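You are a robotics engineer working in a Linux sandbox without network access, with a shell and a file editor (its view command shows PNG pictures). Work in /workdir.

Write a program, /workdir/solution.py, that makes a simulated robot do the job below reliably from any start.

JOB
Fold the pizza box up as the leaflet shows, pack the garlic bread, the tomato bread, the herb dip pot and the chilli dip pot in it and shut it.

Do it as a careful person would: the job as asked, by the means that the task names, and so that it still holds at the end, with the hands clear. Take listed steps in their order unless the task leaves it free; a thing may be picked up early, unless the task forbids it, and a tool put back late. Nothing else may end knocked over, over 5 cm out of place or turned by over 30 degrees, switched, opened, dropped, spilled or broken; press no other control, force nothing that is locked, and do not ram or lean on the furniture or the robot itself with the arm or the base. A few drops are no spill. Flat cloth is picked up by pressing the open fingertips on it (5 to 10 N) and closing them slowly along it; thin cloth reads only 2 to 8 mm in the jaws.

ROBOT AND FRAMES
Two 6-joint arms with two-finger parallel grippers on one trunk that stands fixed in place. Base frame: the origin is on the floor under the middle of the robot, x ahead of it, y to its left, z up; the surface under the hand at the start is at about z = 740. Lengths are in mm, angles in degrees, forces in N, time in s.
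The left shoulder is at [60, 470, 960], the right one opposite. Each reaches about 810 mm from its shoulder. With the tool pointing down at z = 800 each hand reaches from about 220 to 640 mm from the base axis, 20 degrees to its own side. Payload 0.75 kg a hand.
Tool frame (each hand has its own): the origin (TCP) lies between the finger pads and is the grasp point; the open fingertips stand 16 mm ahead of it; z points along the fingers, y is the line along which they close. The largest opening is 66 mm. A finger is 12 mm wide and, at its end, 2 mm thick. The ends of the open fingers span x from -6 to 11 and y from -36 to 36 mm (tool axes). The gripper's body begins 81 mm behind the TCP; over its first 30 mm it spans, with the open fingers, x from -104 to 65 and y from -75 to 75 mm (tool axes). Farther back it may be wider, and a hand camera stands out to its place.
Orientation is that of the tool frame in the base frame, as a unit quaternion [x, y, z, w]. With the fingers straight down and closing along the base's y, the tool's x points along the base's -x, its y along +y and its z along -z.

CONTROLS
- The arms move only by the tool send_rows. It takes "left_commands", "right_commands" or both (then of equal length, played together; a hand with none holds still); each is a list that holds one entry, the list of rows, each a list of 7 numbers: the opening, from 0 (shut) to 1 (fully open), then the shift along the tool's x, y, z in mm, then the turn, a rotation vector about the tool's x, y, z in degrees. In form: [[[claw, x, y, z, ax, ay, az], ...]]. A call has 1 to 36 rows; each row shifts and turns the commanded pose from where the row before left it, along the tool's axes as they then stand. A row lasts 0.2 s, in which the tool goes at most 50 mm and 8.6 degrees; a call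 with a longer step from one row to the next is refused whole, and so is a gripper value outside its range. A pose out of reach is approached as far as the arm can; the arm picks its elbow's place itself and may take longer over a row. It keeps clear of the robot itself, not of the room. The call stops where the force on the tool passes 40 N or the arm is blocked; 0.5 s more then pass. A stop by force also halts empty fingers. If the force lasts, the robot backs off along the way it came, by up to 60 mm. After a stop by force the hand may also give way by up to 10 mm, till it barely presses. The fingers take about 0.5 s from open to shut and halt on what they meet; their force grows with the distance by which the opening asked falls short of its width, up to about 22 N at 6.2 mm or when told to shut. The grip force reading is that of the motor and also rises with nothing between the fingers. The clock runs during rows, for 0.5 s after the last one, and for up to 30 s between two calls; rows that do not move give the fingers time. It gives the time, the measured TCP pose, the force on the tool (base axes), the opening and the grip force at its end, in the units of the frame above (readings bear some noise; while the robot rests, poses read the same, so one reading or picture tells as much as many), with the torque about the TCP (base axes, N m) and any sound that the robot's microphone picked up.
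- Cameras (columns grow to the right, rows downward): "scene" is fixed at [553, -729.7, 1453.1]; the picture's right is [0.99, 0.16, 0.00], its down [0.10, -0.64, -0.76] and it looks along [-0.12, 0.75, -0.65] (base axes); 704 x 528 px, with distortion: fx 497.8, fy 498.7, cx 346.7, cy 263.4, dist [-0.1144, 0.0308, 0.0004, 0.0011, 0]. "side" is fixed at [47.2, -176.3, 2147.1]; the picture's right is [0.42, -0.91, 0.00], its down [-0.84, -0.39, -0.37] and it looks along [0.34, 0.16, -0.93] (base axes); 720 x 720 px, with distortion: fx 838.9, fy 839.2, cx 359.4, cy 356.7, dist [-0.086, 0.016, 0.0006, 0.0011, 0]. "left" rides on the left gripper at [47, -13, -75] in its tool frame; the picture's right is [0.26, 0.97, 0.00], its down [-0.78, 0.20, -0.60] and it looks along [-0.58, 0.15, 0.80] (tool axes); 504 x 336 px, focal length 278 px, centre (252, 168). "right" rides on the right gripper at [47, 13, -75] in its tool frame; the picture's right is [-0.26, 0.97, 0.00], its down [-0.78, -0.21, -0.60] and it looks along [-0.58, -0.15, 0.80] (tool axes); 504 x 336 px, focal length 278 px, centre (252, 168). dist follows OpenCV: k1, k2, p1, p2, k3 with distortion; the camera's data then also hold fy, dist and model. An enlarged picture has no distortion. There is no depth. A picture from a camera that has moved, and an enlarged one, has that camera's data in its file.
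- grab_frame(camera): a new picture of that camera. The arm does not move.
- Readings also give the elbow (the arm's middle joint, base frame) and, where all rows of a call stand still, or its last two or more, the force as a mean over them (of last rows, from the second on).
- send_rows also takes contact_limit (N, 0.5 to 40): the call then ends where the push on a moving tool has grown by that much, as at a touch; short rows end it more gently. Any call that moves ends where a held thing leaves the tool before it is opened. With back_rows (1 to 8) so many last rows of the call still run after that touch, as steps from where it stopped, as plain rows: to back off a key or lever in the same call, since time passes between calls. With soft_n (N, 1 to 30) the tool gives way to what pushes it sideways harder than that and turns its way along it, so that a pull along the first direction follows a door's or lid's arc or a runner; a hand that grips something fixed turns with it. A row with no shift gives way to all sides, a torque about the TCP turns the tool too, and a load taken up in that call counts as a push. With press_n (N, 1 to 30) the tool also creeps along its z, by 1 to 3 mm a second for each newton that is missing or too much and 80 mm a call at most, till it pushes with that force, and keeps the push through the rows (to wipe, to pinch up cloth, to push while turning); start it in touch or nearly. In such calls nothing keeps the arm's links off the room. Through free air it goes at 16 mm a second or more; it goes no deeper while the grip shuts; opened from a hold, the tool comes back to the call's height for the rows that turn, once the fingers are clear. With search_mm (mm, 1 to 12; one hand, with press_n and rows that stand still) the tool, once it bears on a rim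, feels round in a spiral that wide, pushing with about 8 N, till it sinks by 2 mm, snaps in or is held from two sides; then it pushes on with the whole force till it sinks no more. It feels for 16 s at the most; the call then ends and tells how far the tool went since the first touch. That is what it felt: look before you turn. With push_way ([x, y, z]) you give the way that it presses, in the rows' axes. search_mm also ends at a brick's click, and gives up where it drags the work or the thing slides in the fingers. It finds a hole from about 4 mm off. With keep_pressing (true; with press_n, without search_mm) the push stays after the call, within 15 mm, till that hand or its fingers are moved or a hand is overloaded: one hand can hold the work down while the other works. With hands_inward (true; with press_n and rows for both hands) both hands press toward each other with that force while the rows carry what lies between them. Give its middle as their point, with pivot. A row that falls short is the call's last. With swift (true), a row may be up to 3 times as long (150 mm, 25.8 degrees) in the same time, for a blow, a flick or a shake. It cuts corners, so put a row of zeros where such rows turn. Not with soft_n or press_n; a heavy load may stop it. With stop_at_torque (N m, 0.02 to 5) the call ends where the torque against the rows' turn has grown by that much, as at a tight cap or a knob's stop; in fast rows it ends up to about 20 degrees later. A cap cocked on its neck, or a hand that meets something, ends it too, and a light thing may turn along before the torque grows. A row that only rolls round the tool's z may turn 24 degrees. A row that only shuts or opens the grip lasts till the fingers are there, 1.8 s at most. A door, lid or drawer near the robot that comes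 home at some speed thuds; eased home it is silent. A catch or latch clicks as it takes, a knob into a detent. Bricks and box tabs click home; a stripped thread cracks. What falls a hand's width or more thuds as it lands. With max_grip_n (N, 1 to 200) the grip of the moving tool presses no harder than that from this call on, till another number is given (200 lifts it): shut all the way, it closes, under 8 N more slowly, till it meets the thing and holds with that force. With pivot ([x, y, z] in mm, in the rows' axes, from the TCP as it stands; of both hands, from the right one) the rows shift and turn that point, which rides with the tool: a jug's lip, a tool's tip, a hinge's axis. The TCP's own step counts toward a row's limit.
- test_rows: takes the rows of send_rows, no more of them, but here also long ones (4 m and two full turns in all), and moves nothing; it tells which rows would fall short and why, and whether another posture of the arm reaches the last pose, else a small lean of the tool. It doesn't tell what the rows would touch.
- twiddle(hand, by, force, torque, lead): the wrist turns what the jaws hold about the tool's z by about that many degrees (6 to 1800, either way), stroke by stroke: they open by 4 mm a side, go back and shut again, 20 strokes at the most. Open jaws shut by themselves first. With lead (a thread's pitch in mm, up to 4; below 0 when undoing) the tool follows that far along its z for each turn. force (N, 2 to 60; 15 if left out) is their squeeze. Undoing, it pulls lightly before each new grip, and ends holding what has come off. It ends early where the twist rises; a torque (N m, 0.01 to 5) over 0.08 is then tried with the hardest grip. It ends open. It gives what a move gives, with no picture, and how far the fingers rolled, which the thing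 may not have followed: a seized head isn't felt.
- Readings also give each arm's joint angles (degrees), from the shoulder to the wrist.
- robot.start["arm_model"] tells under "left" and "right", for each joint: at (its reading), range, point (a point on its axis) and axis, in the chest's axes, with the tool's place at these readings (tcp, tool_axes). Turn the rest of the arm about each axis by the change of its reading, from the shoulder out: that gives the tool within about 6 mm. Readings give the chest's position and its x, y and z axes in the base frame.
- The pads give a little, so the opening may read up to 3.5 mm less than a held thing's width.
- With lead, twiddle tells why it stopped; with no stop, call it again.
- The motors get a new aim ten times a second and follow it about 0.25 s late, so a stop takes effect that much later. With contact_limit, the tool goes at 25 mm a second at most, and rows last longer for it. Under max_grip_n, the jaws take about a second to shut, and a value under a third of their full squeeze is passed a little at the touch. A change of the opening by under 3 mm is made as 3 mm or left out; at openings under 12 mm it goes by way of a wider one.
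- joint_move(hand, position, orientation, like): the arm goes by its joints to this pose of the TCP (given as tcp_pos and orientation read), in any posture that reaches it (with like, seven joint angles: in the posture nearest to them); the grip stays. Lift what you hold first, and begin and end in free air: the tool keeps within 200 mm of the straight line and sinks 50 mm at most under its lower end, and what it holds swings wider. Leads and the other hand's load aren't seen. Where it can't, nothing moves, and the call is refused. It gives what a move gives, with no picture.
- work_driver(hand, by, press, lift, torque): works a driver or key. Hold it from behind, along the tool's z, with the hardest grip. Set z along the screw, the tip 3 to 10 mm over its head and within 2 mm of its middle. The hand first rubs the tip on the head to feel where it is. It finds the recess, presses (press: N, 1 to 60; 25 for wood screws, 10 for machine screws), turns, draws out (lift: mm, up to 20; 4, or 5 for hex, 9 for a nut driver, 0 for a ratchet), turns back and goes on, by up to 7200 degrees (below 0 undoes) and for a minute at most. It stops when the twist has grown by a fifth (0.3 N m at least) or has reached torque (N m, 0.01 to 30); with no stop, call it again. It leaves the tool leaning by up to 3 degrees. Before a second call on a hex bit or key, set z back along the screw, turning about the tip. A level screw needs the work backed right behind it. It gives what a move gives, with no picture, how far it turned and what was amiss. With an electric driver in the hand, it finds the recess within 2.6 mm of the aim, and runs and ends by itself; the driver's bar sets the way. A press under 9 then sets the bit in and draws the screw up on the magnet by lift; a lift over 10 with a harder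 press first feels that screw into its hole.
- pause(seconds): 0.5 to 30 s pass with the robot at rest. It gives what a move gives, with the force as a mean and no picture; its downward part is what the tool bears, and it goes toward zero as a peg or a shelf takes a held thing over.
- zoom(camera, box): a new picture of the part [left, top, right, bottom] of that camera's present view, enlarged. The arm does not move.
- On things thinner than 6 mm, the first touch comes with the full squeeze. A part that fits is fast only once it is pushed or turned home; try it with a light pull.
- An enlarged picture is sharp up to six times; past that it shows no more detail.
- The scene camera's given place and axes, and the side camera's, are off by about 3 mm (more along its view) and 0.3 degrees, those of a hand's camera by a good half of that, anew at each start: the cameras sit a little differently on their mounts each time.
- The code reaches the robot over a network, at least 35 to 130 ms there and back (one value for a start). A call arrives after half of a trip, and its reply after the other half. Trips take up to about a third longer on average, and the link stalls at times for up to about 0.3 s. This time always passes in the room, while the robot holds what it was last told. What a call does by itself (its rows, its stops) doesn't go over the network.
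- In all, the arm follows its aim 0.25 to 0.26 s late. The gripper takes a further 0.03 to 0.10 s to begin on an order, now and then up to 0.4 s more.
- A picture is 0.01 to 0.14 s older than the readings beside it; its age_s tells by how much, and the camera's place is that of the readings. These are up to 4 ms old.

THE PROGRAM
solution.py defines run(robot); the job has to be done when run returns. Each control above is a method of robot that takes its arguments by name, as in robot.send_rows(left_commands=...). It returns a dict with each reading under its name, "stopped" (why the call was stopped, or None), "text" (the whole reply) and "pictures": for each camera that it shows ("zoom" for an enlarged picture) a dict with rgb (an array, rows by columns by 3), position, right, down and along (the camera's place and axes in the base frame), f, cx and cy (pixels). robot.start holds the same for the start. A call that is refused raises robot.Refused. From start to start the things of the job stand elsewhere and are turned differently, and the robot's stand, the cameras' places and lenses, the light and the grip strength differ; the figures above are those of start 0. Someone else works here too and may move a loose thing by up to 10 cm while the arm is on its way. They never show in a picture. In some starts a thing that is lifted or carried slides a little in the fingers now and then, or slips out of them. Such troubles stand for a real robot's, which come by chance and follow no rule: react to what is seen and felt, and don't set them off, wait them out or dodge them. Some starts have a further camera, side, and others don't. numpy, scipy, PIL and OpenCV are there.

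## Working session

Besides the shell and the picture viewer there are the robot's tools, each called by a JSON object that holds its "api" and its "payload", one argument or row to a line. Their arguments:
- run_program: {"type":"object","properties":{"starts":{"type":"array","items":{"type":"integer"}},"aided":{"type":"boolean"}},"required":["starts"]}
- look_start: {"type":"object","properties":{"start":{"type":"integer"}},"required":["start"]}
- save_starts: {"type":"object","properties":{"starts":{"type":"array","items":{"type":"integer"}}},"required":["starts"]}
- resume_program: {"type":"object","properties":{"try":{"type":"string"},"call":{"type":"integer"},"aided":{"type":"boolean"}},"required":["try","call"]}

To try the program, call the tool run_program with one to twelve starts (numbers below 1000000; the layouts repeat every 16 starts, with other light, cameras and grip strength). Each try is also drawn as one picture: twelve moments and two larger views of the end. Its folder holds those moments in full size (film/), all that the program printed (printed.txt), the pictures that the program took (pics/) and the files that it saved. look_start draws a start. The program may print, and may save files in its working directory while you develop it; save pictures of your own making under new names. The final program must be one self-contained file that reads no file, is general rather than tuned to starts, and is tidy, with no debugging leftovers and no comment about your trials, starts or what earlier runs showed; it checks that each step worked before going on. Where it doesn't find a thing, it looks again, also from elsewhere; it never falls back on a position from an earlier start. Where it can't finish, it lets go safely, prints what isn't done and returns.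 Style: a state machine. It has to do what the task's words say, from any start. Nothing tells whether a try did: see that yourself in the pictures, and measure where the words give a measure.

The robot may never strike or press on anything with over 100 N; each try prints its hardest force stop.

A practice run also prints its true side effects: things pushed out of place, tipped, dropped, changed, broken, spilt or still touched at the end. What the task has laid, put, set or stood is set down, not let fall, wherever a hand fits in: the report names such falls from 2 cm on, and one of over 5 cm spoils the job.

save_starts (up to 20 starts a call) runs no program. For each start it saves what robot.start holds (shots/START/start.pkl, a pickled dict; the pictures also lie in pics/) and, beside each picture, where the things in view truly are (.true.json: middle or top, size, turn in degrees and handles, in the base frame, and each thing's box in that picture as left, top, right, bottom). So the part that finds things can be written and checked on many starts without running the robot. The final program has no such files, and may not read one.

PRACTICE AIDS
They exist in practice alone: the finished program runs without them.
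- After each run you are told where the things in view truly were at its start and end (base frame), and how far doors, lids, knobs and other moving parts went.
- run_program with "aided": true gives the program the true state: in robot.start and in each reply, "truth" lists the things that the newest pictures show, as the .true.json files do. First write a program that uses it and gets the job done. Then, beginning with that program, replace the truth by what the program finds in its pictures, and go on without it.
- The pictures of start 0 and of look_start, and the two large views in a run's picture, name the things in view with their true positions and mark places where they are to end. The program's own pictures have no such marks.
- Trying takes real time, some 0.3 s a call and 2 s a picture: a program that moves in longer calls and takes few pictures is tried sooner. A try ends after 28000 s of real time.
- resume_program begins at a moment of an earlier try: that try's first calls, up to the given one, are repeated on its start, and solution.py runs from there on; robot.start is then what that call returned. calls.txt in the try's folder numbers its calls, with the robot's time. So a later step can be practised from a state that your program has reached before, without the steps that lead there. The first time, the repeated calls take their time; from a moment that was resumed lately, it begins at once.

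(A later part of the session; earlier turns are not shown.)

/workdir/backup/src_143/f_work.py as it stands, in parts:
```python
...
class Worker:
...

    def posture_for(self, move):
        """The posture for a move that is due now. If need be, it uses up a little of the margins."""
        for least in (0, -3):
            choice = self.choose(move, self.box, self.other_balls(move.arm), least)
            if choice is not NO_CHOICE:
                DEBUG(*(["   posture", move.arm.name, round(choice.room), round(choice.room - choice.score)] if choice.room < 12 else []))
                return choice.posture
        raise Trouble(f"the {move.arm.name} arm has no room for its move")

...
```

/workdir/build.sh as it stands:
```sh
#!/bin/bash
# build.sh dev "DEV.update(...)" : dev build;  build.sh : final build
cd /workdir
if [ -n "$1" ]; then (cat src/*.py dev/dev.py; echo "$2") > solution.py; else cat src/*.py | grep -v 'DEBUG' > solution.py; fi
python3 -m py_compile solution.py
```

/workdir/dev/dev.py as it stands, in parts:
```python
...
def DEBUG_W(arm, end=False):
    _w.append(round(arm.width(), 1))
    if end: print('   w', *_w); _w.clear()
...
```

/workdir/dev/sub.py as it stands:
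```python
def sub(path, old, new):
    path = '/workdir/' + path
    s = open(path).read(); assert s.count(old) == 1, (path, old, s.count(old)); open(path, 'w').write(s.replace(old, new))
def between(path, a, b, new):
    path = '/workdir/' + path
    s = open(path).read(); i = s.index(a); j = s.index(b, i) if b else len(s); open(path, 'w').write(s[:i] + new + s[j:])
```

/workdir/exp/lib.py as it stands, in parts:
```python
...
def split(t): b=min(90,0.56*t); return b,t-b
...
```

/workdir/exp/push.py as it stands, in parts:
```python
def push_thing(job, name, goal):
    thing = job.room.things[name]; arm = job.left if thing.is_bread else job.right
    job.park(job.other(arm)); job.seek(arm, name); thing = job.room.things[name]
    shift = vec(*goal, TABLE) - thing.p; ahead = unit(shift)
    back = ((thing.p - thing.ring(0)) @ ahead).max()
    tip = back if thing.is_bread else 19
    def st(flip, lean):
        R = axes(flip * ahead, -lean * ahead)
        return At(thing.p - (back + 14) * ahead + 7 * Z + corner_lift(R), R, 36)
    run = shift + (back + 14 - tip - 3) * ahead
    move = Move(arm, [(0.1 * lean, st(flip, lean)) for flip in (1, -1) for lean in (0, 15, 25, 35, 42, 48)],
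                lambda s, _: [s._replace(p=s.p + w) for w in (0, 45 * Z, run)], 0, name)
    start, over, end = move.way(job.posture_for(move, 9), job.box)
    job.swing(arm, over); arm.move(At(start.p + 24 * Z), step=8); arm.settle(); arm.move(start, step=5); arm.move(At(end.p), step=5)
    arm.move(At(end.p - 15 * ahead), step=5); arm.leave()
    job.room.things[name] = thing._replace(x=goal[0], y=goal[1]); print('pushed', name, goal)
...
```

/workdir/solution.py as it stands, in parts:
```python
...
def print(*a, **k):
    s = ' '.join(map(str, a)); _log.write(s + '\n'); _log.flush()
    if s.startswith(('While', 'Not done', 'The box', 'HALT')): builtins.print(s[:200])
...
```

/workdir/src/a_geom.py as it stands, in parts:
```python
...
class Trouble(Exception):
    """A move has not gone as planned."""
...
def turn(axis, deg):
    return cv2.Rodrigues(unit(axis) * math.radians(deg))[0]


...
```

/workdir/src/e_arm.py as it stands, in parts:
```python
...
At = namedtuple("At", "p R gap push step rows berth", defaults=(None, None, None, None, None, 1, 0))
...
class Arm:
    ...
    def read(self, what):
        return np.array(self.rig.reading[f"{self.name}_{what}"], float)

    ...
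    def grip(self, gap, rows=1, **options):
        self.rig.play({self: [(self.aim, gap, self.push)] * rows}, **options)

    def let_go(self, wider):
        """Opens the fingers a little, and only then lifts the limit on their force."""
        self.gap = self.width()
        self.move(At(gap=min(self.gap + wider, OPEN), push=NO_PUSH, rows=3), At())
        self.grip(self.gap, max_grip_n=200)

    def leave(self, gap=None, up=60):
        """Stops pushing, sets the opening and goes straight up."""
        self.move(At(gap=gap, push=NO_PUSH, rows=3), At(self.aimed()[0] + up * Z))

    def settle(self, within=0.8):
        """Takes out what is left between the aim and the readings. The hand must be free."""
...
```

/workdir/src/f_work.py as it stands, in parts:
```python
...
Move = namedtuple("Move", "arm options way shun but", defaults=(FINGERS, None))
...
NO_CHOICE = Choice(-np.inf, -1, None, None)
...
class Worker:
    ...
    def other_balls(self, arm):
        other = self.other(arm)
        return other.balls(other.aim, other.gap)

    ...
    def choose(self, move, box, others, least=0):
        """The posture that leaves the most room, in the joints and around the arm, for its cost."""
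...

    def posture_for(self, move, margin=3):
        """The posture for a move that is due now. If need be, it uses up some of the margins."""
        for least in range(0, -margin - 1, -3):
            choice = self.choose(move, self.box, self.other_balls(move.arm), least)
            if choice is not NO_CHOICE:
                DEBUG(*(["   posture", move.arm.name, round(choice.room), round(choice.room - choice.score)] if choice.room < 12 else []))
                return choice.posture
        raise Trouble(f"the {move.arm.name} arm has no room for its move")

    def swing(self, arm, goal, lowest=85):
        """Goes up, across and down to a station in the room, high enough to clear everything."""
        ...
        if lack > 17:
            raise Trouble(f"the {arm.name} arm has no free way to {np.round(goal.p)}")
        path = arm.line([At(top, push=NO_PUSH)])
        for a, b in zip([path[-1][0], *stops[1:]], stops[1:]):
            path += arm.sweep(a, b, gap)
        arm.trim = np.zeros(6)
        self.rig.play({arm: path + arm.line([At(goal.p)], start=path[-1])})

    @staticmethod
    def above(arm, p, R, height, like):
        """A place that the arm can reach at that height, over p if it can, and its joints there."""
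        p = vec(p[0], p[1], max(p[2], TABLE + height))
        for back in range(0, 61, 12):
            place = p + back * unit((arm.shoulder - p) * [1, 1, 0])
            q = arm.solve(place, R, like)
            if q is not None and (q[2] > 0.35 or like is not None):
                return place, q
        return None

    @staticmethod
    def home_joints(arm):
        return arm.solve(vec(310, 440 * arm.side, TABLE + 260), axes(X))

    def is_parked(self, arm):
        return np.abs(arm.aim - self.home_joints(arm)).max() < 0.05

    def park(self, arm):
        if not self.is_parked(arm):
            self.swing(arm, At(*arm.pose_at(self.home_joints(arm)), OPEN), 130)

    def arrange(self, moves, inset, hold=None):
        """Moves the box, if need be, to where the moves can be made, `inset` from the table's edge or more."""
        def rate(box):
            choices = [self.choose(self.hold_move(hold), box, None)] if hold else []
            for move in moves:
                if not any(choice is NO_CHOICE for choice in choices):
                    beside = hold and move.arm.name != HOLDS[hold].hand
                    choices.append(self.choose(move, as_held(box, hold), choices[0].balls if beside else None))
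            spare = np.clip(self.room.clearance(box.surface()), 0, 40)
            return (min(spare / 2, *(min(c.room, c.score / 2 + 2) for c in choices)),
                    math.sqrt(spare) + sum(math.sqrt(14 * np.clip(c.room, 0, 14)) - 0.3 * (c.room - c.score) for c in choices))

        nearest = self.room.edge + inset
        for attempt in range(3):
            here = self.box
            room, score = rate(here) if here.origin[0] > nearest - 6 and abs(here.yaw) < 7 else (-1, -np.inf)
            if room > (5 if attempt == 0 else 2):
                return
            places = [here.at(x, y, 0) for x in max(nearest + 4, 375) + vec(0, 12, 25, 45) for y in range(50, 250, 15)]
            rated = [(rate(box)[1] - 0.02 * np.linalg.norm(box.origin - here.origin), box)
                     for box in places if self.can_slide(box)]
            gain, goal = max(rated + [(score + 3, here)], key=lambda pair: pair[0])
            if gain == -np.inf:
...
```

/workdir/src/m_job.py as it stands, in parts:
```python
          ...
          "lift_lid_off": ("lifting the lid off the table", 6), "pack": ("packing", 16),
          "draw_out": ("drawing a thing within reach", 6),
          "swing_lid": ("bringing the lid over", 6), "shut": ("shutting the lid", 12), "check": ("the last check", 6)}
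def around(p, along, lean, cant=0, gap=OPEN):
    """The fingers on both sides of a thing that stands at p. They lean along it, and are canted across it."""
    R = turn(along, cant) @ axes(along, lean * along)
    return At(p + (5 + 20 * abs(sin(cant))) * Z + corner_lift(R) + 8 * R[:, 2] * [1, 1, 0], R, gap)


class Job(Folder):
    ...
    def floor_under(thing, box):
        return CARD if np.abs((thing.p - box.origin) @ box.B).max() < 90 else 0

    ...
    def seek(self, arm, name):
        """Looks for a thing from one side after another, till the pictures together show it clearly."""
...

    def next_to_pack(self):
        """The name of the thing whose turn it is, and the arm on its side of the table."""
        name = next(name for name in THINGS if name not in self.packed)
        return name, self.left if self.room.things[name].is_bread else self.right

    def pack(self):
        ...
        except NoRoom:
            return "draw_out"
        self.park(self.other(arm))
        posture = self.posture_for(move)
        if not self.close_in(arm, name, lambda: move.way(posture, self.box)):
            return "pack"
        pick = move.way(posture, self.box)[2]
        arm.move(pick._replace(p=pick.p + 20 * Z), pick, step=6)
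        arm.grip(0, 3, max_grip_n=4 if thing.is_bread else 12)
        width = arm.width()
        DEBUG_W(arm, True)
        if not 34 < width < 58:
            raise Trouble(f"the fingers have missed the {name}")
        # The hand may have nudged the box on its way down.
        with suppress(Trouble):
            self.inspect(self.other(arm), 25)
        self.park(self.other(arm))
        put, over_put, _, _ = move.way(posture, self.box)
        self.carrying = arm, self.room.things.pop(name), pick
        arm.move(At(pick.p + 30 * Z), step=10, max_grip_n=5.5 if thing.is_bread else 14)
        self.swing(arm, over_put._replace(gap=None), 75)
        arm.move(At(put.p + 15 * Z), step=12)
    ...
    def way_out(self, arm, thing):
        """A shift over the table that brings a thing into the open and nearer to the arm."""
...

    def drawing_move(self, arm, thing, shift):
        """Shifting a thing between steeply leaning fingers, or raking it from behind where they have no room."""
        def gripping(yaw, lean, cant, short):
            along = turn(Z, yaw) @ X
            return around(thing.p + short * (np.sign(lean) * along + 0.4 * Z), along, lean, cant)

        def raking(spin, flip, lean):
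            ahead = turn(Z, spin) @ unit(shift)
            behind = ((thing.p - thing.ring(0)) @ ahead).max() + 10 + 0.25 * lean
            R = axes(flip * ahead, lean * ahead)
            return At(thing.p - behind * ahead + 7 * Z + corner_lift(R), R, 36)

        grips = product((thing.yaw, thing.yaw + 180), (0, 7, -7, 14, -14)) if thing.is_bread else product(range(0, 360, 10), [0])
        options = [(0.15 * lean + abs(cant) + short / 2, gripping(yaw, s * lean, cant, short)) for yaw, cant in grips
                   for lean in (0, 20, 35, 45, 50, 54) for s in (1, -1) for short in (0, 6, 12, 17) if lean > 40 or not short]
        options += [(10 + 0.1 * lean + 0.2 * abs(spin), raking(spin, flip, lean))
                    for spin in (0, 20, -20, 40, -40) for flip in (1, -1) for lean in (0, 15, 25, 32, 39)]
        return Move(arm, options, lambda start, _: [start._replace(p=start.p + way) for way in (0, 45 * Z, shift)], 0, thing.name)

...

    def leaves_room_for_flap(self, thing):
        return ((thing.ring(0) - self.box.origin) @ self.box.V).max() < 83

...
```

```bash
cd /workdir && python3 - <<'EOF'
exec(open('/workdir/dev/sub.py').read())
s=open('src/m_job.py').read()
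a=s.index("    def drawing_move(self, arm, thing, shift):")
b=s.index("    def leaves_room_for_flap")
new='''    @staticmethod
    def drawing_move(arm, thing, shift):
        """Shifting a thing between fingers that may lean steeply and stop short of its middle."""
        def way(posture, box):
            yaw, cant, lean, short = posture
            along = turn(Z, yaw) @ X
            start = around(thing.p + short * (np.sign(lean) * along + 0.4 * Z), along, lean, cant)
            return [start._replace(p=start.p + offset) for offset in (0, 45 * Z, shift)]

        grips = product((thing.yaw, thing.yaw + 180), (0, 7, -7, 14, -14)) if thing.is_bread else product(range(0, 360, 10), [0])
        return Move(arm, [(0.15 * lean + abs(cant) + short / 2, (yaw, cant, s * lean, short)) for yaw, cant in grips
                          for lean in (0, 20, 35, 45, 50, 54) for s in (1, -1)
                          for short in (0, 6, 12, 17) if lean > 40 or not short], way, 0, thing.name)

    def draw_out(self):
        """Draws a thing that lies too far off or in a corner to where it can be picked up."""
        name, arm = self.next_to_pack()
        self.seek(arm, name)
        thing = self.room.things[name]
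        if self.floor_under(thing, self.box):
            raise Trouble(f"the {name} cannot be got at in the box")
        shift = self.way_out(arm, thing)
        move = self.drawing_move(arm, thing, shift)
        start, over, end = move.way(self.posture_for(move), self.box)
        self.swing(arm, over)
        arm.move(At(start.p + 24 * Z), step=8)
        arm.settle()
        arm.move(start, step=5)
        self.take(arm, thing)
        self.room.things[name] = thing._replace(x=thing.x + shift[0], y=thing.y + shift[1])
        arm.move(At(end.p), step=5)
        DEBUG_W(arm, True)
        arm.let_go(16)
        arm.leave()
        return "pack"

'''
s=s[:a]+new+s[b:]
old='''        arm.grip(0, 3, max_grip_n=4 if thing.is_bread else 12)
        width = arm.width()
        DEBUG_W(arm, True)
        if not 34 < width < 58:
            raise Trouble(f"the fingers have missed the {name}")
'''
assert old in s
s=s.replace(old,"        width = self.take(arm, thing)\n")
old='''    def next_to_pack(self):
'''
s=s.replace(old,'''    @staticmethod
    def take(arm, thing):
        """Shuts the fingers on a thing, too gently to dent bread, and returns its width."""
        arm.grip(0, 3, max_grip_n=4 if thing.is_bread else 12)
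        DEBUG_W(arm, True)
        if not 34 < arm.width() < 58:
            raise Trouble(f"the fingers have missed the {thing.name}")
        return arm.width()

'''+old)
s=s.replace('"draw_out": ("drawing a thing within reach", 6)','"draw_out": ("drawing a thing within reach", 4)')
open('src/m_job.py','w').write(s)
sub('src/f_work.py','def posture_for(self, move, margin=3):','def posture_for(self, move):')
sub('src/f_work.py','for least in range(0, -margin - 1, -3):','for least in (0, -3):')
EOF
grep -n "posture_for(.*, *[0-9]" src/*.py; sed -i 's/job.posture_for(move, 9)/_pf(job, move)/' exp/push.py && cat > exp/push0.py <<'EOF'
def _pf(job, move):
    for least in (0, -3, -6, -9):
        c = job.choose(move, job.box, job.other_balls(move.arm), least)
        if c is not NO_CHOICE: return c.posture
    raise Trouble('no room')
EOF
./build.sh dev "$(cat exp/push0.py exp/push.py)"; diff backup/src_146/m_job.py src/m_job.py | grep -c '^[<>]'
```

```text
49
```

{"api": "resume_program", "payload": {
  "try": "142_start5042",
  "call": 624,
  "aided": true
}}

```text
start 5042: the program ran to its end; ended at 1763 s after 190 calls; force stops 0; side effects: none; picture: runs/148_start5042/film.png
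truly, at the start (base frame, mm): pizza box middle [411.0, 154.0, 741.0], turned 159.0 degrees; garlic bread middle [466.0, 466.0, 750.0], turned -105.0 degrees; pizza box inside top [410.0, 153.0, 743.0], turned 159.0 degrees; tomato bread middle [671.0, 419.0, 750.0], turned -102.0 degrees; herb dip pot middle [401.0, -296.0, 751.0], turned -76.0 degrees; chilli dip pot middle [588.0, -284.0, 751.0], turned -108.0 degrees; pizza box lid middle [328.0, -67.0, 741.0], turned to 0.0 degrees (shut 90.0, open 0.0); pizza box left lid wing middle [426.0, -107.0, 741.0], turned to 0.0 degrees (shut 90.0, open 0.0); pizza box back wall middle [369.0, 41.0, 741.0], turned to -0.0 degrees (shut 90.0, open 0.0); pizza box right lid wing middle [228.0, -33.0, 741.0], turned to 0.0 degrees (shut 90.0, open 0.0); pizza box lid flap middle [289.0, -171.0, 741.0], turned to 0.0 degrees (shut 90.0, open 0.0); pizza box left back ear middle [477.0, 1.0, 741.0], turned to 0.0 degrees (shut 90.0, open 0.0); pizza box right back ear middle [261.0, 82.0, 741.0], turned to 0.0 degrees (shut 90.0, open 0.0); pizza box right front ear middle [346.0, 309.0, 741.0], turned to -0.0 degrees (shut 90.0, open 0.0); pizza box front wall middle [453.0, 267.0, 741.0], turned to -0.0 degrees (shut 90.0, open 0.0); pizza box wall top middle [463.0, 293.0, 741.0], turned to 0.0 degrees (shut 90.0, open 0.0)
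truly, at the end (base frame, mm): pizza box middle [366.0, 110.0, 741.0], turned 179.0 degrees; garlic bread middle [401.0, 134.0, 753.0], turned -179.0 degrees; pizza box inside top [366.0, 109.0, 743.0], turned 179.0 degrees; tomato bread middle [334.0, 132.0, 753.0], turned 1.0 degrees; herb dip pot middle [399.0, 56.0, 754.0], turned -167.0 degrees; chilli dip pot middle [331.0, 59.0, 754.0], turned -43.0 degrees; pizza box right lid wing middle [278.0, -113.0, 809.0], turned to 92.6 degrees (shut 90.0, open 0.0); pizza box right back ear middle [300.0, 17.0, 766.0], turned to 88.8 degrees (shut 90.0, open 0.0); pizza box lid middle [364.0, -117.0, 791.0], turned to -1.8 degrees (shut 90.0, open 0.0); pizza box back wall middle [365.0, -9.0, 750.0], turned to 21.8 degrees (shut 90.0, open 0.0); pizza box left lid wing middle [447.0, -114.0, 809.0], turned to 102.5 degrees (shut 90.0, open 0.0); pizza box left back ear middle [430.0, 15.0, 766.0], turned to 87.6 degrees (shut 90.0, open 0.0); pizza box lid flap middle [363.0, -201.0, 841.0], turned to 73.9 degrees (shut 90.0, open 0.0); pizza box right side middle [274.0, 111.0, 766.0], turned to 89.5 degrees (shut 90.0, open 0.0); pizza box left side middle [458.0, 110.0, 766.0], turned to 89.1 degrees (shut 90.0, open 0.0); pizza box wall top middle [367.0, 204.0, 790.0], turned to 86.9 degrees (shut 90.0, open 0.0)
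truly, parts that move: pizza box lid turns from 90 (shut) to 0 (open) degrees: 0 at the start, -1.9 to 0 on the way, -1.8 at the end; pizza box left lid wing turns from 90 (shut) to 0 (open) degrees: 0 at the start, 0 to 102.5 on the way, 102.5 at the end; pizza box back wall turns from 90 (shut) to 0 (open) degrees: -0 at the start, -0 to 23.8 on the way, 21.8 at the end; pizza box right lid wing turns from 90 (shut) to 0 (open) degrees: 0 at the start, 0 to 92.6 on the way, 92.6 at the end; pizza box lid flap turns from 90 (shut) to 0 (open) degrees: 0 at the start, 0 to 74 on the way, 73.9 at the end; pizza box left back ear turns from 90 (shut) to 0 (open) degrees: 0 at the start, 0 to 87.8 on the way, 87.6 at the end; pizza box right back ear turns from 90 (shut) to 0 (open) degrees: 0 at the start, 0 to 88.9 on the way, 88.8 at the end; pizza box right front ear turns from 90 (shut) to 0 (open) degrees: -0 at the start, -0 to 89.6 on the way, 89.6 at the end
HALT
```

```bash
cd /workdir && ./build.sh && wc -l solution.py && grep -n "DEBUG\|open(\|pickle\|truth\|DEV" solution.py; python3 -m pyflakes solution.py 2>&1 | head; python3 - <<'EOF'
import ast,builtins,re
src=open('/workdir/solution.py').read(); t=ast.parse(src)
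defs=set(dir(builtins))
for n in ast.walk(t):
    if isinstance(n,(ast.FunctionDef,ast.ClassDef)): defs.add(n.name)
    if isinstance(n,ast.Name) and isinstance(n.ctx,ast.Store): defs.add(n.id)
    if isinstance(n,ast.arg): defs.add(n.arg)
    if isinstance(n,(ast.Import,ast.ImportFrom)): defs|={(a.asname or a.name).split('.')[0] for a in n.names}
    if isinstance(n,ast.ExceptHandler) and n.name: defs.add(n.name)
print('undefined',{n.id for n in ast.walk(t) if isinstance(n,ast.Name) and n.id not in defs})
names=[n.name for n in ast.walk(t) if isinstance(n,(ast.FunctionDef,ast.ClassDef))]+[x.id for n in t.body if isinstance(n,ast.Assign) for y in n.targets for x in ast.walk(y) if isinstance(x,ast.Name)]+[(a.asname or a.name) for n in t.body if isinstance(n,(ast.Import,ast.ImportFrom)) for a in n.names]
print('unused',[n for n in names if len(re.findall(r'\b'+n+r'\b',src))<2])
print('longest line',max(map(len,src.split('\n'))))
EOF
sed -n 1,30p solution.py; rm -rf backup/src_149; cp -r src backup/src_149; cp solution.py backup/solution_149.py
```

```text
2259 solution.py
python3.13: No module named pyflakes
undefined set()
unused ['run', '__getitem__']
longest line 151
"""Folds a pizza box from its blank, packs two breads and two dip pots in it and shuts it."""
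import math
from collections import Counter, namedtuple
from contextlib import suppress
from itertools import product

import cv2
import numpy as np
from scipy.ndimage import distance_transform_edt, map_coordinates
from scipy.optimize import least_squares
from scipy.spatial.distance import cdist
from scipy.spatial.transform import Rotation

TABLE = 740.0
X, Y, Z = np.eye(3)
HANDS = ("left", "right")


class Trouble(Exception):
    """A move has not gone as planned."""


class Stopped(Trouble):
    """The robot has cut a move short."""


class NoRoom(Trouble):
    """A move cannot be made wherever the box is put."""
```

{"api": "run_program", "payload": {
  "starts": [258,259,260,261,262,263,264,265,266,267,268,269]
}}

```text
start 258: the program ran to its end; ended at 1799 s after 826 calls; force stops 1, the hardest at 40 N; side effects: none; picture: runs/149_start258/film.png
truly, at the start (base frame, mm): pizza box middle [411.0, 154.0, 741.0], turned 159.0 degrees; garlic bread middle [466.0, 466.0, 750.0], turned -105.0 degrees; pizza box inside top [410.0, 153.0, 743.0], turned 159.0 degrees; tomato bread middle [671.0, 419.0, 750.0], turned -102.0 degrees; herb dip pot middle [401.0, -296.0, 751.0], turned -76.0 degrees; chilli dip pot middle [588.0, -284.0, 751.0], turned -108.0 degrees; pizza box lid middle [328.0, -67.0, 741.0], turned to 0.0 degrees (shut 90.0, open 0.0); pizza box left lid wing middle [426.0, -107.0, 741.0], turned to 0.0 degrees (shut 90.0, open 0.0); pizza box back wall middle [369.0, 41.0, 741.0], turned to -0.0 degrees (shut 90.0, open 0.0); pizza box lid flap middle [289.0, -171.0, 741.0], turned to 0.0 degrees (shut 90.0, open 0.0); pizza box right lid wing middle [228.0, -33.0, 741.0], turned to 0.0 degrees (shut 90.0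, open 0.0); pizza box left back ear middle [477.0, 1.0, 741.0], turned to 0.0 degrees (shut 90.0, open 0.0); pizza box right back ear middle [261.0, 82.0, 741.0], turned to 0.0 degrees (shut 90.0, open 0.0); pizza box right side middle [303.0, 195.0, 741.0], turned to 0.0 degrees (shut 90.0, open 0.0); pizza box right front ear middle [346.0, 309.0, 741.0], turned to -0.0 degrees (shut 90.0, open 0.0); pizza box front wall middle [453.0, 267.0, 741.0], turned to -0.0 degrees (shut 90.0, open 0.0)
truly, at the end (base frame, mm): pizza box middle [423.0, 153.0, 741.0], turned -179.0 degrees; garlic bread middle [456.0, 182.0, 753.0], turned -178.0 degrees; pizza box inside top [423.0, 151.0, 743.0], turned -179.0 degrees; tomato bread middle [387.0, 183.0, 753.0], turned 1.0 degrees; herb dip pot middle [460.0, 100.0, 754.0], turned -165.0 degrees; chilli dip pot middle [390.0, 100.0, 754.0], turned -106.0 degrees; pump barrel middle [355.0, -492.0, 794.0], turned -90.0 degrees; pump barrel middle [355.0, -382.0, 794.0], turned -90.0 degrees; pump plunger middle [355.0, -438.0, 811.0], turned -90.0 degrees; pump plunger middle [355.0, -548.0, 811.0], turned -90.0 degrees; pizza box wall top middle [421.0, 246.0, 790.0], turned to 83.5 degrees (shut 90.0, open 0.0); pizza box right front ear middle [358.0, 244.0, 766.0], turned to 89.6 degrees (shut 90.0, open 0.0); pizza box front wall middle [421.0, 249.0, 766.0], turned to 89.4 degrees (shut 90.0, open 0.0); pizza box inner wall middle [421.0, 242.0, 767.0], turned to 95.6 degrees (shut 90.0, open 0.0); pizza box lid flap middle [421.0, 238.0, 767.0], turned to 86.4 degrees (shut 90.0, open 0.0); sauce jar middle [520.0, -545.0, 780.0], turned -93.0 degrees
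truly, parts that move: pizza box lid turns from 90 (shut) to 0 (open) degrees: 0 at the start, -17.4 to 93.3 on the way, 93.3 at the end; pizza box left lid wing turns from 90 (shut) to 0 (open) degrees: 0 at the start, 0 to 172 on the way, 102.1 at the end; pizza box back wall turns from 90 (shut) to 0 (open) degrees: -0 at the start, -1.5 to 90.7 on the way, 87.5 at the end; pizza box lid flap turns from 90 (shut) to 0 (open) degrees: 0 at the start, -25.9 to 127.2 on the way, 86.4 at the end; pizza box right lid wing turns from 90 (shut) to 0 (open) degrees: 0 at the start, 0 to 166.6 on the way, 91.5 at the end; pizza box left back ear turns from 90 (shut) to 0 (open) degrees: 0 at the start, -24.7 to 152.2 on the way, 89.4 at the end; pizza box right back ear turns from 90 (shut) to 0 (open) degrees: 0 at the start, -35.7 to 155.3 on the way, 90.2 at the end; pizza box right side turns from 90 (shut) to 0 (open) degrees: 0 at the start, 0 to 148.5 on the way, 89.5 at the end
While raising back wall and lid: stopped in row 6 (left hand): the force on the tool passed its limit at 40 N (the readings are from after the stop); the commanded pose is now the measured one
The box is folded, packed and shut.

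start 259: the program ran to its end; ended at 1674 s after 768 calls; force stops 0; side effects: none; picture: runs/149_start259/film.png
truly, at the start (base frame, mm): pizza box middle [485.0, 182.0, 741.0], turned -176.0 degrees; garlic bread middle [350.0, 481.0, 750.0], turned -114.0 degrees; pizza box inside top [486.0, 181.0, 743.0], turned -176.0 degrees; tomato bread middle [637.0, 473.0, 750.0], turned -93.0 degrees; herb dip pot middle [395.0, -296.0, 751.0], turned -83.0 degrees; chilli dip pot middle [642.0, -185.0, 751.0], turned -112.0 degrees; pizza box right back ear middle [378.0, 54.0, 741.0], turned to 0.0 degrees (shut 90.0, open 0.0); pizza box right lid wing middle [396.0, -64.0, 741.0], turned to 0.0 degrees (shut 90.0, open 0.0); pizza box right front ear middle [362.0, 296.0, 741.0], turned to -0.0 degrees (shut 90.0, open 0.0); pizza box inner wall middle [473.0, 357.0, 741.0], turned to 0.0 degrees (shut 90.0, open 0.0); pizza box wall top middle [475.0, 330.0, 741.0], turned to -0.0 degrees (shut 90.0, open 0.0); pizza box front wall middle [477.0, 303.0, 741.0], turned to -0.0 degrees (shut 90.0, open 0.0); pizza box right side middle [370.0, 174.0, 741.0], turned to 0.0 degrees (shut 90.0, open 0.0); pizza box left front ear middle [592.0, 312.0, 741.0], turned to -0.0 degrees (shut 90.0, open 0.0); pizza box lid middle [502.0, -54.0, 741.0], turned to 0.0 degrees (shut 90.0, open 0.0); pizza box back wall middle [494.0, 62.0, 741.0], turned to -0.0 degrees (shut 90.0, open 0.0)
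truly, at the end (base frame, mm): pizza box middle [381.0, 228.0, 741.0], turned -180.0 degrees; garlic bread middle [416.0, 253.0, 753.0], turned -179.0 degrees; pizza box inside top [381.0, 227.0, 743.0], turned -180.0 degrees; tomato bread middle [344.0, 255.0, 753.0], turned -1.0 degrees; herb dip pot middle [418.0, 178.0, 754.0], turned 157.0 degrees; chilli dip pot middle [348.0, 172.0, 754.0], turned -54.0 degrees; pump barrel middle [405.0, -492.0, 794.0], turned -90.0 degrees; pump plunger middle [405.0, -438.0, 811.0], turned -90.0 degrees; pump barrel middle [405.0, -382.0, 794.0], turned -90.0 degrees; pump plunger middle [405.0, -548.0, 811.0], turned -90.0 degrees; pizza box wall top middle [380.0, 322.0, 790.0], turned to 83.2 degrees (shut 90.0, open 0.0); pizza box right front ear middle [318.0, 322.0, 766.0], turned to 89.6 degrees (shut 90.0, open 0.0); pizza box front wall middle [380.0, 325.0, 766.0], turned to 89.4 degrees (shut 90.0, open 0.0); pizza box inner wall middle [380.0, 318.0, 767.0], turned to 95.9 degrees (shut 90.0, open 0.0); pizza box lid flap middle [380.0, 314.0, 767.0], turned to 86.3 degrees (shut 90.0, open 0.0); pizza box left front ear middle [443.0, 322.0, 766.0], turned to 89.6 degrees (shut 90.0, open 0.0)
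truly, parts that move: pizza box right back ear turns from 90 (shut) to 0 (open) degrees: 0 at the start, -34.2 to 154.5 on the way, 90.5 at the end; pizza box right lid wing turns from 90 (shut) to 0 (open) degrees: 0 at the start, 0 to 171.3 on the way, 90.2 at the end; pizza box right front ear turns from 90 (shut) to 0 (open) degrees: -0 at the start, -34.3 to 151.9 on the way, 89.6 at the end; pizza box inner wall turns from 90 (shut) to 0 (open) degrees: 0 at the start, -3.2 to 104.9 on the way, 95.9 at the end; pizza box wall top turns from 90 (shut) to 0 (open) degrees: -0 at the start, -0 to 97.4 on the way, 83.2 at the end; pizza box front wall turns from 90 (shut) to 0 (open) degrees: -0 at the start, -0.1 to 90.5 on the way, 89.4 at the end; pizza box right side turns from 90 (shut) to 0 (open) degrees: 0 at the start, 0 to 148.2 on the way, 89.5 at the end; pizza box left front ear turns from 90 (shut) to 0 (open) degrees: -0 at the start, -27.3 to 152.5 on the way, 89.6 at the end
The box is folded, packed and shut.

start 260: the program ran to its end; ended at 1602 s after 717 calls; force stops 1, the hardest at 40 N; side effects: none; picture: runs/149_start260/film.png
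truly, at the start (base frame, mm): pizza box middle [422.0, 91.0, 741.0], turned 175.0 degrees; garlic bread middle [334.0, 348.0, 750.0], turned -77.0 degrees; pizza box inside top [422.0, 89.0, 743.0], turned 175.0 degrees; tomato bread middle [469.0, 378.0, 750.0], turned -99.0 degrees; herb dip pot middle [525.0, -312.0, 751.0], turned -84.0 degrees; chilli dip pot middle [648.0, -255.0, 751.0], turned -120.0 degrees; pizza box inner wall middle [437.0, 265.0, 741.0], turned to 0.0 degrees (shut 90.0, open 0.0); pizza box wall top middle [435.0, 238.0, 741.0], turned to -0.0 degrees (shut 90.0, open 0.0); pizza box front wall middle [432.0, 211.0, 741.0], turned to -0.0 degrees (shut 90.0, open 0.0); pizza box right lid wing middle [296.0, -139.0, 741.0], turned to 0.0 degrees (shut 90.0, open 0.0); pizza box right front ear middle [317.0, 223.0, 741.0], turned to -0.0 degrees (shut 90.0, open 0.0); pizza box lid middle [402.0, -145.0, 741.0], turned to 0.0 degrees (shut 90.0, open 0.0); pizza box right back ear middle [297.0, -19.0, 741.0], turned to 0.0 degrees (shut 90.0, open 0.0); pizza box left front ear middle [548.0, 203.0, 741.0], turned to -0.0 degrees (shut 90.0, open 0.0); pizza box back wall middle [412.0, -30.0, 741.0], turned to -0.0 degrees (shut 90.0, open 0.0); pizza box lid flap middle [392.0, -255.0, 741.0], turned to 0.0 degrees (shut 90.0, open 0.0)
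truly, at the end (base frame, mm): pizza box middle [380.0, 204.0, 741.0], turned 180.0 degrees; garlic bread middle [415.0, 229.0, 753.0], turned -179.0 degrees; pizza box inside top [380.0, 202.0, 743.0], turned 180.0 degrees; tomato bread middle [346.0, 234.0, 753.0], turned 0.0 degrees; herb dip pot middle [414.0, 153.0, 754.0], turned 157.0 degrees; chilli dip pot middle [344.0, 153.0, 754.0], turned -60.0 degrees; pump barrel middle [405.0, -492.0, 794.0], turned -90.0 degrees; pump barrel middle [405.0, -382.0, 794.0], turned -90.0 degrees; pump plunger middle [405.0, -438.0, 811.0], turned -90.0 degrees; pump plunger middle [405.0, -548.0, 811.0], turned -90.0 degrees; pizza box wall top middle [380.0, 298.0, 790.0], turned to 82.3 degrees (shut 90.0, open 0.0); pizza box right front ear middle [318.0, 298.0, 766.0], turned to 89.6 degrees (shut 90.0, open 0.0); pizza box front wall middle [380.0, 301.0, 766.0], turned to 89.5 degrees (shut 90.0, open 0.0); pizza box inner wall middle [380.0, 294.0, 767.0], turned to 96.8 degrees (shut 90.0, open 0.0); pizza box lid flap middle [380.0, 289.0, 767.0], turned to 86.3 degrees (shut 90.0, open 0.0); pizza box left front ear middle [443.0, 297.0, 766.0], turned to 89.6 degrees (shut 90.0, open 0.0)
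truly, parts that move: pizza box inner wall turns from 90 (shut) to 0 (open) degrees: 0 at the start, -0.1 to 114 on the way, 96.8 at the end; pizza box wall top turns from 90 (shut) to 0 (open) degrees: -0 at the start, -0.1 to 90.7 on the way, 82.3 at the end; pizza box front wall turns from 90 (shut) to 0 (open) degrees: -0 at the start, -0.2 to 90.6 on the way, 89.5 at the end; pizza box right lid wing turns from 90 (shut) to 0 (open) degrees: 0 at the start, 0 to 167.1 on the way, 94.3 at the end; pizza box right front ear turns from 90 (shut) to 0 (open) degrees: -0 at the start, -31.2 to 153.4 on the way, 89.6 at the end; pizza box lid turns from 90 (shut) to 0 (open) degrees: 0 at the start, -12.6 to 93.4 on the way, 93.4 at the end; pizza box right back ear turns from 90 (shut) to 0 (open) degrees: 0 at the start, -31.2 to 153.2 on the way, 89.9 at the end; pizza box left front ear turns from 90 (shut) to 0 (open) degrees: -0 at the start, -27.4 to 153 on the way, 89.6 at the end
While locking the inner wall: stopped in row 2 (right hand): the force on the tool passed its limit at 40 N (the readings are from after the stop); the commanded pose is now the measured one
The box is folded, packed and shut.

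start 261: the program ran to its end; ended at 1657 s after 742 calls; force stops 0; side effects: none; picture: runs/149_start261/film.png
truly, at the start (base frame, mm): pizza box middle [481.0, 116.0, 741.0], turned -179.0 degrees; garlic bread middle [457.0, 434.0, 750.0], turned -86.0 degrees; pizza box inside top [481.0, 114.0, 743.0], turned -179.0 degrees; tomato bread middle [592.0, 399.0, 750.0], turned -94.0 degrees; herb dip pot middle [540.0, -309.0, 751.0], turned -72.0 degrees; chilli dip pot middle [693.0, -250.0, 751.0], turned -72.0 degrees; pizza box right lid wing middle [380.0, -126.0, 741.0], turned to 0.0 degrees (shut 90.0, open 0.0); pizza box right back ear middle [368.0, -7.0, 741.0], turned to 0.0 degrees (shut 90.0, open 0.0); pizza box lid middle [486.0, -120.0, 741.0], turned to 0.0 degrees (shut 90.0, open 0.0); pizza box right front ear middle [363.0, 236.0, 741.0], turned to -0.0 degrees (shut 90.0, open 0.0); pizza box inner wall middle [478.0, 291.0, 741.0], turned to 0.0 degrees (shut 90.0, open 0.0); pizza box back wall middle [483.0, -5.0, 741.0], turned to -0.0 degrees (shut 90.0, open 0.0); pizza box wall top middle [478.0, 264.0, 741.0], turned to -0.0 degrees (shut 90.0, open 0.0); pizza box front wall middle [479.0, 237.0, 741.0], turned to -0.0 degrees (shut 90.0, open 0.0); pizza box right side middle [365.0, 114.0, 741.0], turned to 0.0 degrees (shut 90.0, open 0.0); pizza box lid flap middle [488.0, -231.0, 741.0], turned to 0.0 degrees (shut 90.0, open 0.0)
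truly, at the end (base frame, mm): pizza box middle [423.0, 215.0, 741.0], turned -179.0 degrees; garlic bread middle [456.0, 250.0, 753.0], turned 1.0 degrees; pizza box inside top [423.0, 213.0, 743.0], turned -179.0 degrees; tomato bread middle [387.0, 237.0, 753.0], turned 180.0 degrees; herb dip pot middle [460.0, 167.0, 754.0], turned -130.0 degrees; chilli dip pot middle [392.0, 159.0, 754.0], turned -12.0 degrees; pump barrel middle [455.0, -492.0, 794.0], turned -90.0 degrees; pump barrel middle [455.0, -382.0, 794.0], turned -90.0 degrees; pump plunger middle [455.0, -438.0, 811.0], turned -90.0 degrees; pizza box wall top middle [421.0, 308.0, 790.0], turned to 86.2 degrees (shut 90.0, open 0.0); pump plunger middle [455.0, -548.0, 811.0], turned -90.0 degrees; pizza box right front ear middle [359.0, 307.0, 766.0], turned to 89.6 degrees (shut 90.0, open 0.0); pizza box front wall middle [421.0, 312.0, 766.0], turned to 89.4 degrees (shut 90.0, open 0.0); pizza box inner wall middle [421.0, 305.0, 766.0], turned to 93.0 degrees (shut 90.0, open 0.0); pizza box lid flap middle [422.0, 301.0, 764.0], turned to 86.7 degrees (shut 90.0, open 0.0); pizza box left front ear middle [484.0, 310.0, 766.0], turned to 89.6 degrees (shut 90.0, open 0.0)
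truly, parts that move: pizza box right lid wing turns from 90 (shut) to 0 (open) degrees: 0 at the start, 0 to 162.6 on the way, 87.8 at the end; pizza box right back ear turns from 90 (shut) to 0 (open) degrees: 0 at the start, -37.2 to 153.8 on the way, 89.5 at the end; pizza box lid turns from 90 (shut) to 0 (open) degrees: 0 at the start, -13 to 93.3 on the way, 93.3 at the end; pizza box right front ear turns from 90 (shut) to 0 (open) degrees: -0 at the start, -37.2 to 152.3 on the way, 89.6 at the end; pizza box inner wall turns from 90 (shut) to 0 (open) degrees: 0 at the start, -2.8 to 106.7 on the way, 93 at the end; pizza box back wall turns from 90 (shut) to 0 (open) degrees: -0 at the start, -1.4 to 90.7 on the way, 88.6 at the end; pizza box wall top turns from 90 (shut) to 0 (open) degrees: -0 at the start, -0.1 to 97.5 on the way, 86.2 at the end; pizza box front wall turns from 90 (shut) to 0 (open) degrees: -0 at the start, -0.2 to 90.5 on the way, 89.4 at the end
The box is folded, packed and shut.

start 262: the program ran to its end; ended at 1706 s after 774 calls; force stops 0; side effects: none; picture: runs/149_start262/film.png
truly, at the start (base frame, mm): pizza box middle [474.0, 84.0, 741.0], turned 155.0 degrees; garlic bread middle [414.0, 384.0, 750.0], turned -88.0 degrees; pizza box inside top [474.0, 83.0, 743.0], turned 155.0 degrees; tomato bread middle [621.0, 368.0, 750.0], turned -78.0 degrees; herb dip pot middle [651.0, -157.0, 751.0], turned -111.0 degrees; chilli dip pot middle [659.0, -254.0, 751.0], turned -135.0 degrees; pump plunger middle [455.0, -548.0, 811.0], turned -90.0 degrees; drip tray middle [410.0, -735.0, 749.0], turned -88.0 degrees; pizza box right front ear middle [420.0, 244.0, 741.0], turned to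 -0.0 degrees (shut 90.0, open 0.0); pump barrel middle [455.0, -492.0, 794.0], turned -90.0 degrees; pizza box right side middle [369.0, 133.0, 741.0], turned to 0.0 degrees (shut 90.0, open 0.0); pizza box front wall middle [525.0, 194.0, 741.0], turned to -0.0 degrees (shut 90.0, open 0.0); pump plunger middle [455.0, -438.0, 811.0], turned -90.0 degrees; pizza box wall top middle [536.0, 219.0, 741.0], turned to -0.0 degrees (shut 90.0, open 0.0); pizza box inner wall middle [547.0, 244.0, 741.0], turned to 0.0 degrees (shut 90.0, open 0.0); pizza box right back ear middle [319.0, 24.0, 741.0], turned to 0.0 degrees (shut 90.0, open 0.0)
truly, at the end (base frame, mm): pizza box middle [423.0, 209.0, 741.0], turned -180.0 degrees; garlic bread middle [456.0, 233.0, 753.0], turned -179.0 degrees; tomato bread middle [385.0, 237.0, 753.0], turned 2.0 degrees; herb dip pot middle [460.0, 154.0, 754.0], turned -53.0 degrees; chilli dip pot middle [389.0, 160.0, 754.0], turned -75.0 degrees; pump barrel middle [455.0, -492.0, 794.0], turned -90.0 degrees; pump plunger middle [455.0, -438.0, 811.0], turned -90.0 degrees; pump barrel middle [455.0, -382.0, 794.0], turned -90.0 degrees; pump plunger middle [455.0, -548.0, 811.0], turned -90.0 degrees; pizza box wall top middle [423.0, 302.0, 790.0], turned to 83.7 degrees (shut 90.0, open 0.0); pizza box front wall middle [423.0, 305.0, 766.0], turned to 89.4 degrees (shut 90.0, open 0.0); pizza box inner wall middle [423.0, 298.0, 767.0], turned to 95.4 degrees (shut 90.0, open 0.0); pizza box lid flap middle [423.0, 294.0, 765.0], turned to 86.3 degrees (shut 90.0, open 0.0); pizza box left front ear middle [485.0, 302.0, 766.0], turned to 89.6 degrees (shut 90.0, open 0.0); pizza box right side middle [332.0, 208.0, 766.0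], turned to 89.5 degrees (shut 90.0, open 0.0); pizza box right lid wing middle [336.0, 204.0, 768.0], turned to 89.7 degrees (shut 90.0, open 0.0)
truly, parts that move: pizza box right front ear turns from 90 (shut) to 0 (open) degrees: -0 at the start, -40.2 to 152.4 on the way, 89.6 at the end; pizza box right side turns from 90 (shut) to 0 (open) degrees: 0 at the start, 0 to 149.7 on the way, 89.5 at the end; pizza box front wall turns from 90 (shut) to 0 (open) degrees: -0 at the start, -0.2 to 90.5 on the way, 89.4 at the end; pizza box wall top turns from 90 (shut) to 0 (open) degrees: -0 at the start, -0.1 to 97.5 on the way, 83.7 at the end; pizza box inner wall turns from 90 (shut) to 0 (open) degrees: 0 at the start, -3.1 to 106.2 on the way, 95.4 at the end; pizza box right back ear turns from 90 (shut) to 0 (open) degrees: 0 at the start, -40.1 to 151.6 on the way, 89.8 at the end; pizza box lid flap turns from 90 (shut) to 0 (open) degrees: 0 at the start, -25.3 to 125.5 on the way, 86.3 at the end; pizza box lid turns from 90 (shut) to 0 (open) degrees: 0 at the start, -14.2 to 93.5 on the way, 93.5 at the end
The box is folded, packed and shut.

start 263: the program ran to its end; ended at 1623 s after 720 calls; force stops 0; side effects: none; picture: runs/149_start263/film.png
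truly, at the start (base frame, mm): pizza box middle [488.0, 145.0, 741.0], turned 171.0 degrees; garlic bread middle [342.0, 406.0, 750.0], turned -54.0 degrees; pizza box inside top [488.0, 144.0, 743.0], turned 171.0 degrees; tomato bread middle [632.0, 476.0, 750.0], turned -93.0 degrees; herb dip pot middle [453.0, -300.0, 751.0], turned -60.0 degrees; chilli dip pot middle [591.0, -276.0, 751.0], turned -118.0 degrees; pizza box right lid wing middle [345.0, -74.0, 741.0], turned to 0.0 degrees (shut 90.0, open 0.0); pizza box right back ear middle [355.0, 45.0, 741.0], turned to 0.0 degrees (shut 90.0, open 0.0); pizza box right side middle [374.0, 164.0, 741.0], turned to 0.0 degrees (shut 90.0, open 0.0); pizza box right front ear middle [394.0, 285.0, 741.0], turned to -0.0 degrees (shut 90.0, open 0.0); pizza box lid middle [450.0, -88.0, 741.0], turned to 0.0 degrees (shut 90.0, open 0.0); pizza box back wall middle [469.0, 26.0, 741.0], turned to -0.0 degrees (shut 90.0, open 0.0); pizza box front wall middle [508.0, 265.0, 741.0], turned to -0.0 degrees (shut 90.0, open 0.0); pizza box lid flap middle [433.0, -197.0, 741.0], turned to 0.0 degrees (shut 90.0, open 0.0); pizza box wall top middle [512.0, 292.0, 741.0], turned to -0.0 degrees (shut 90.0, open 0.0); pizza box inner wall middle [517.0, 318.0, 741.0], turned to 0.0 degrees (shut 90.0, open 0.0)
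truly, at the end (base frame, mm): pizza box middle [426.0, 132.0, 741.0], turned -179.0 degrees; garlic bread middle [462.0, 163.0, 753.0], turned -179.0 degrees; tomato bread middle [393.0, 162.0, 753.0], turned 3.0 degrees; herb dip pot middle [463.0, 92.0, 754.0], turned -148.0 degrees; chilli dip pot middle [390.0, 83.0, 754.0], turned -86.0 degrees; pump barrel middle [355.0, -382.0, 794.0], turned -90.0 degrees; pump plunger middle [355.0, -438.0, 811.0], turned -90.0 degrees; pump barrel middle [355.0, -492.0, 794.0], turned -90.0 degrees; pump plunger middle [355.0, -548.0, 811.0], turned -90.0 degrees; pizza box wall top middle [424.0, 225.0, 790.0], turned to 82.7 degrees (shut 90.0, open 0.0); pizza box right front ear middle [361.0, 223.0, 766.0], turned to 89.6 degrees (shut 90.0, open 0.0); sauce jar middle [520.0, -545.0, 780.0], turned -93.0 degrees; pump lid middle [511.0, -416.0, 768.0], turned -86.0 degrees; pizza box front wall middle [424.0, 228.0, 766.0], turned to 89.4 degrees (shut 90.0, open 0.0); pizza box inner wall middle [424.0, 221.0, 767.0], turned to 96.4 degrees (shut 90.0, open 0.0); pizza box lid flap middle [424.0, 217.0, 767.0], turned to 86.4 degrees (shut 90.0, open 0.0)
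truly, parts that move: pizza box right lid wing turns from 90 (shut) to 0 (open) degrees: 0 at the start, 0 to 170.1 on the way, 95.1 at the end; pizza box right back ear turns from 90 (shut) to 0 (open) degrees: 0 at the start, -31.6 to 153.8 on the way, 89.6 at the end; pizza box right side turns from 90 (shut) to 0 (open) degrees: 0 at the start, 0 to 147.6 on the way, 89.5 at the end; pizza box right front ear turns from 90 (shut) to 0 (open) degrees: -0 at the start, -31.7 to 151.1 on the way, 89.6 at the end; pizza box lid turns from 90 (shut) to 0 (open) degrees: 0 at the start, -12.9 to 93.4 on the way, 93.3 at the end; pizza box back wall turns from 90 (shut) to 0 (open) degrees: -0 at the start, -1.5 to 90.6 on the way, 87.5 at the end; pizza box front wall turns from 90 (shut) to 0 (open) degrees: -0 at the start, -0.2 to 90.5 on the way, 89.4 at the end; pizza box lid flap turns from 90 (shut) to 0 (open) degrees: 0 at the start, -25.4 to 126.9 on the way, 86.4 at the end
The box is folded, packed and shut.

start 264: the program ran to its end; ended at 1557 s after 699 calls; force stops 0; side effects: none; picture: runs/149_start264/film.png
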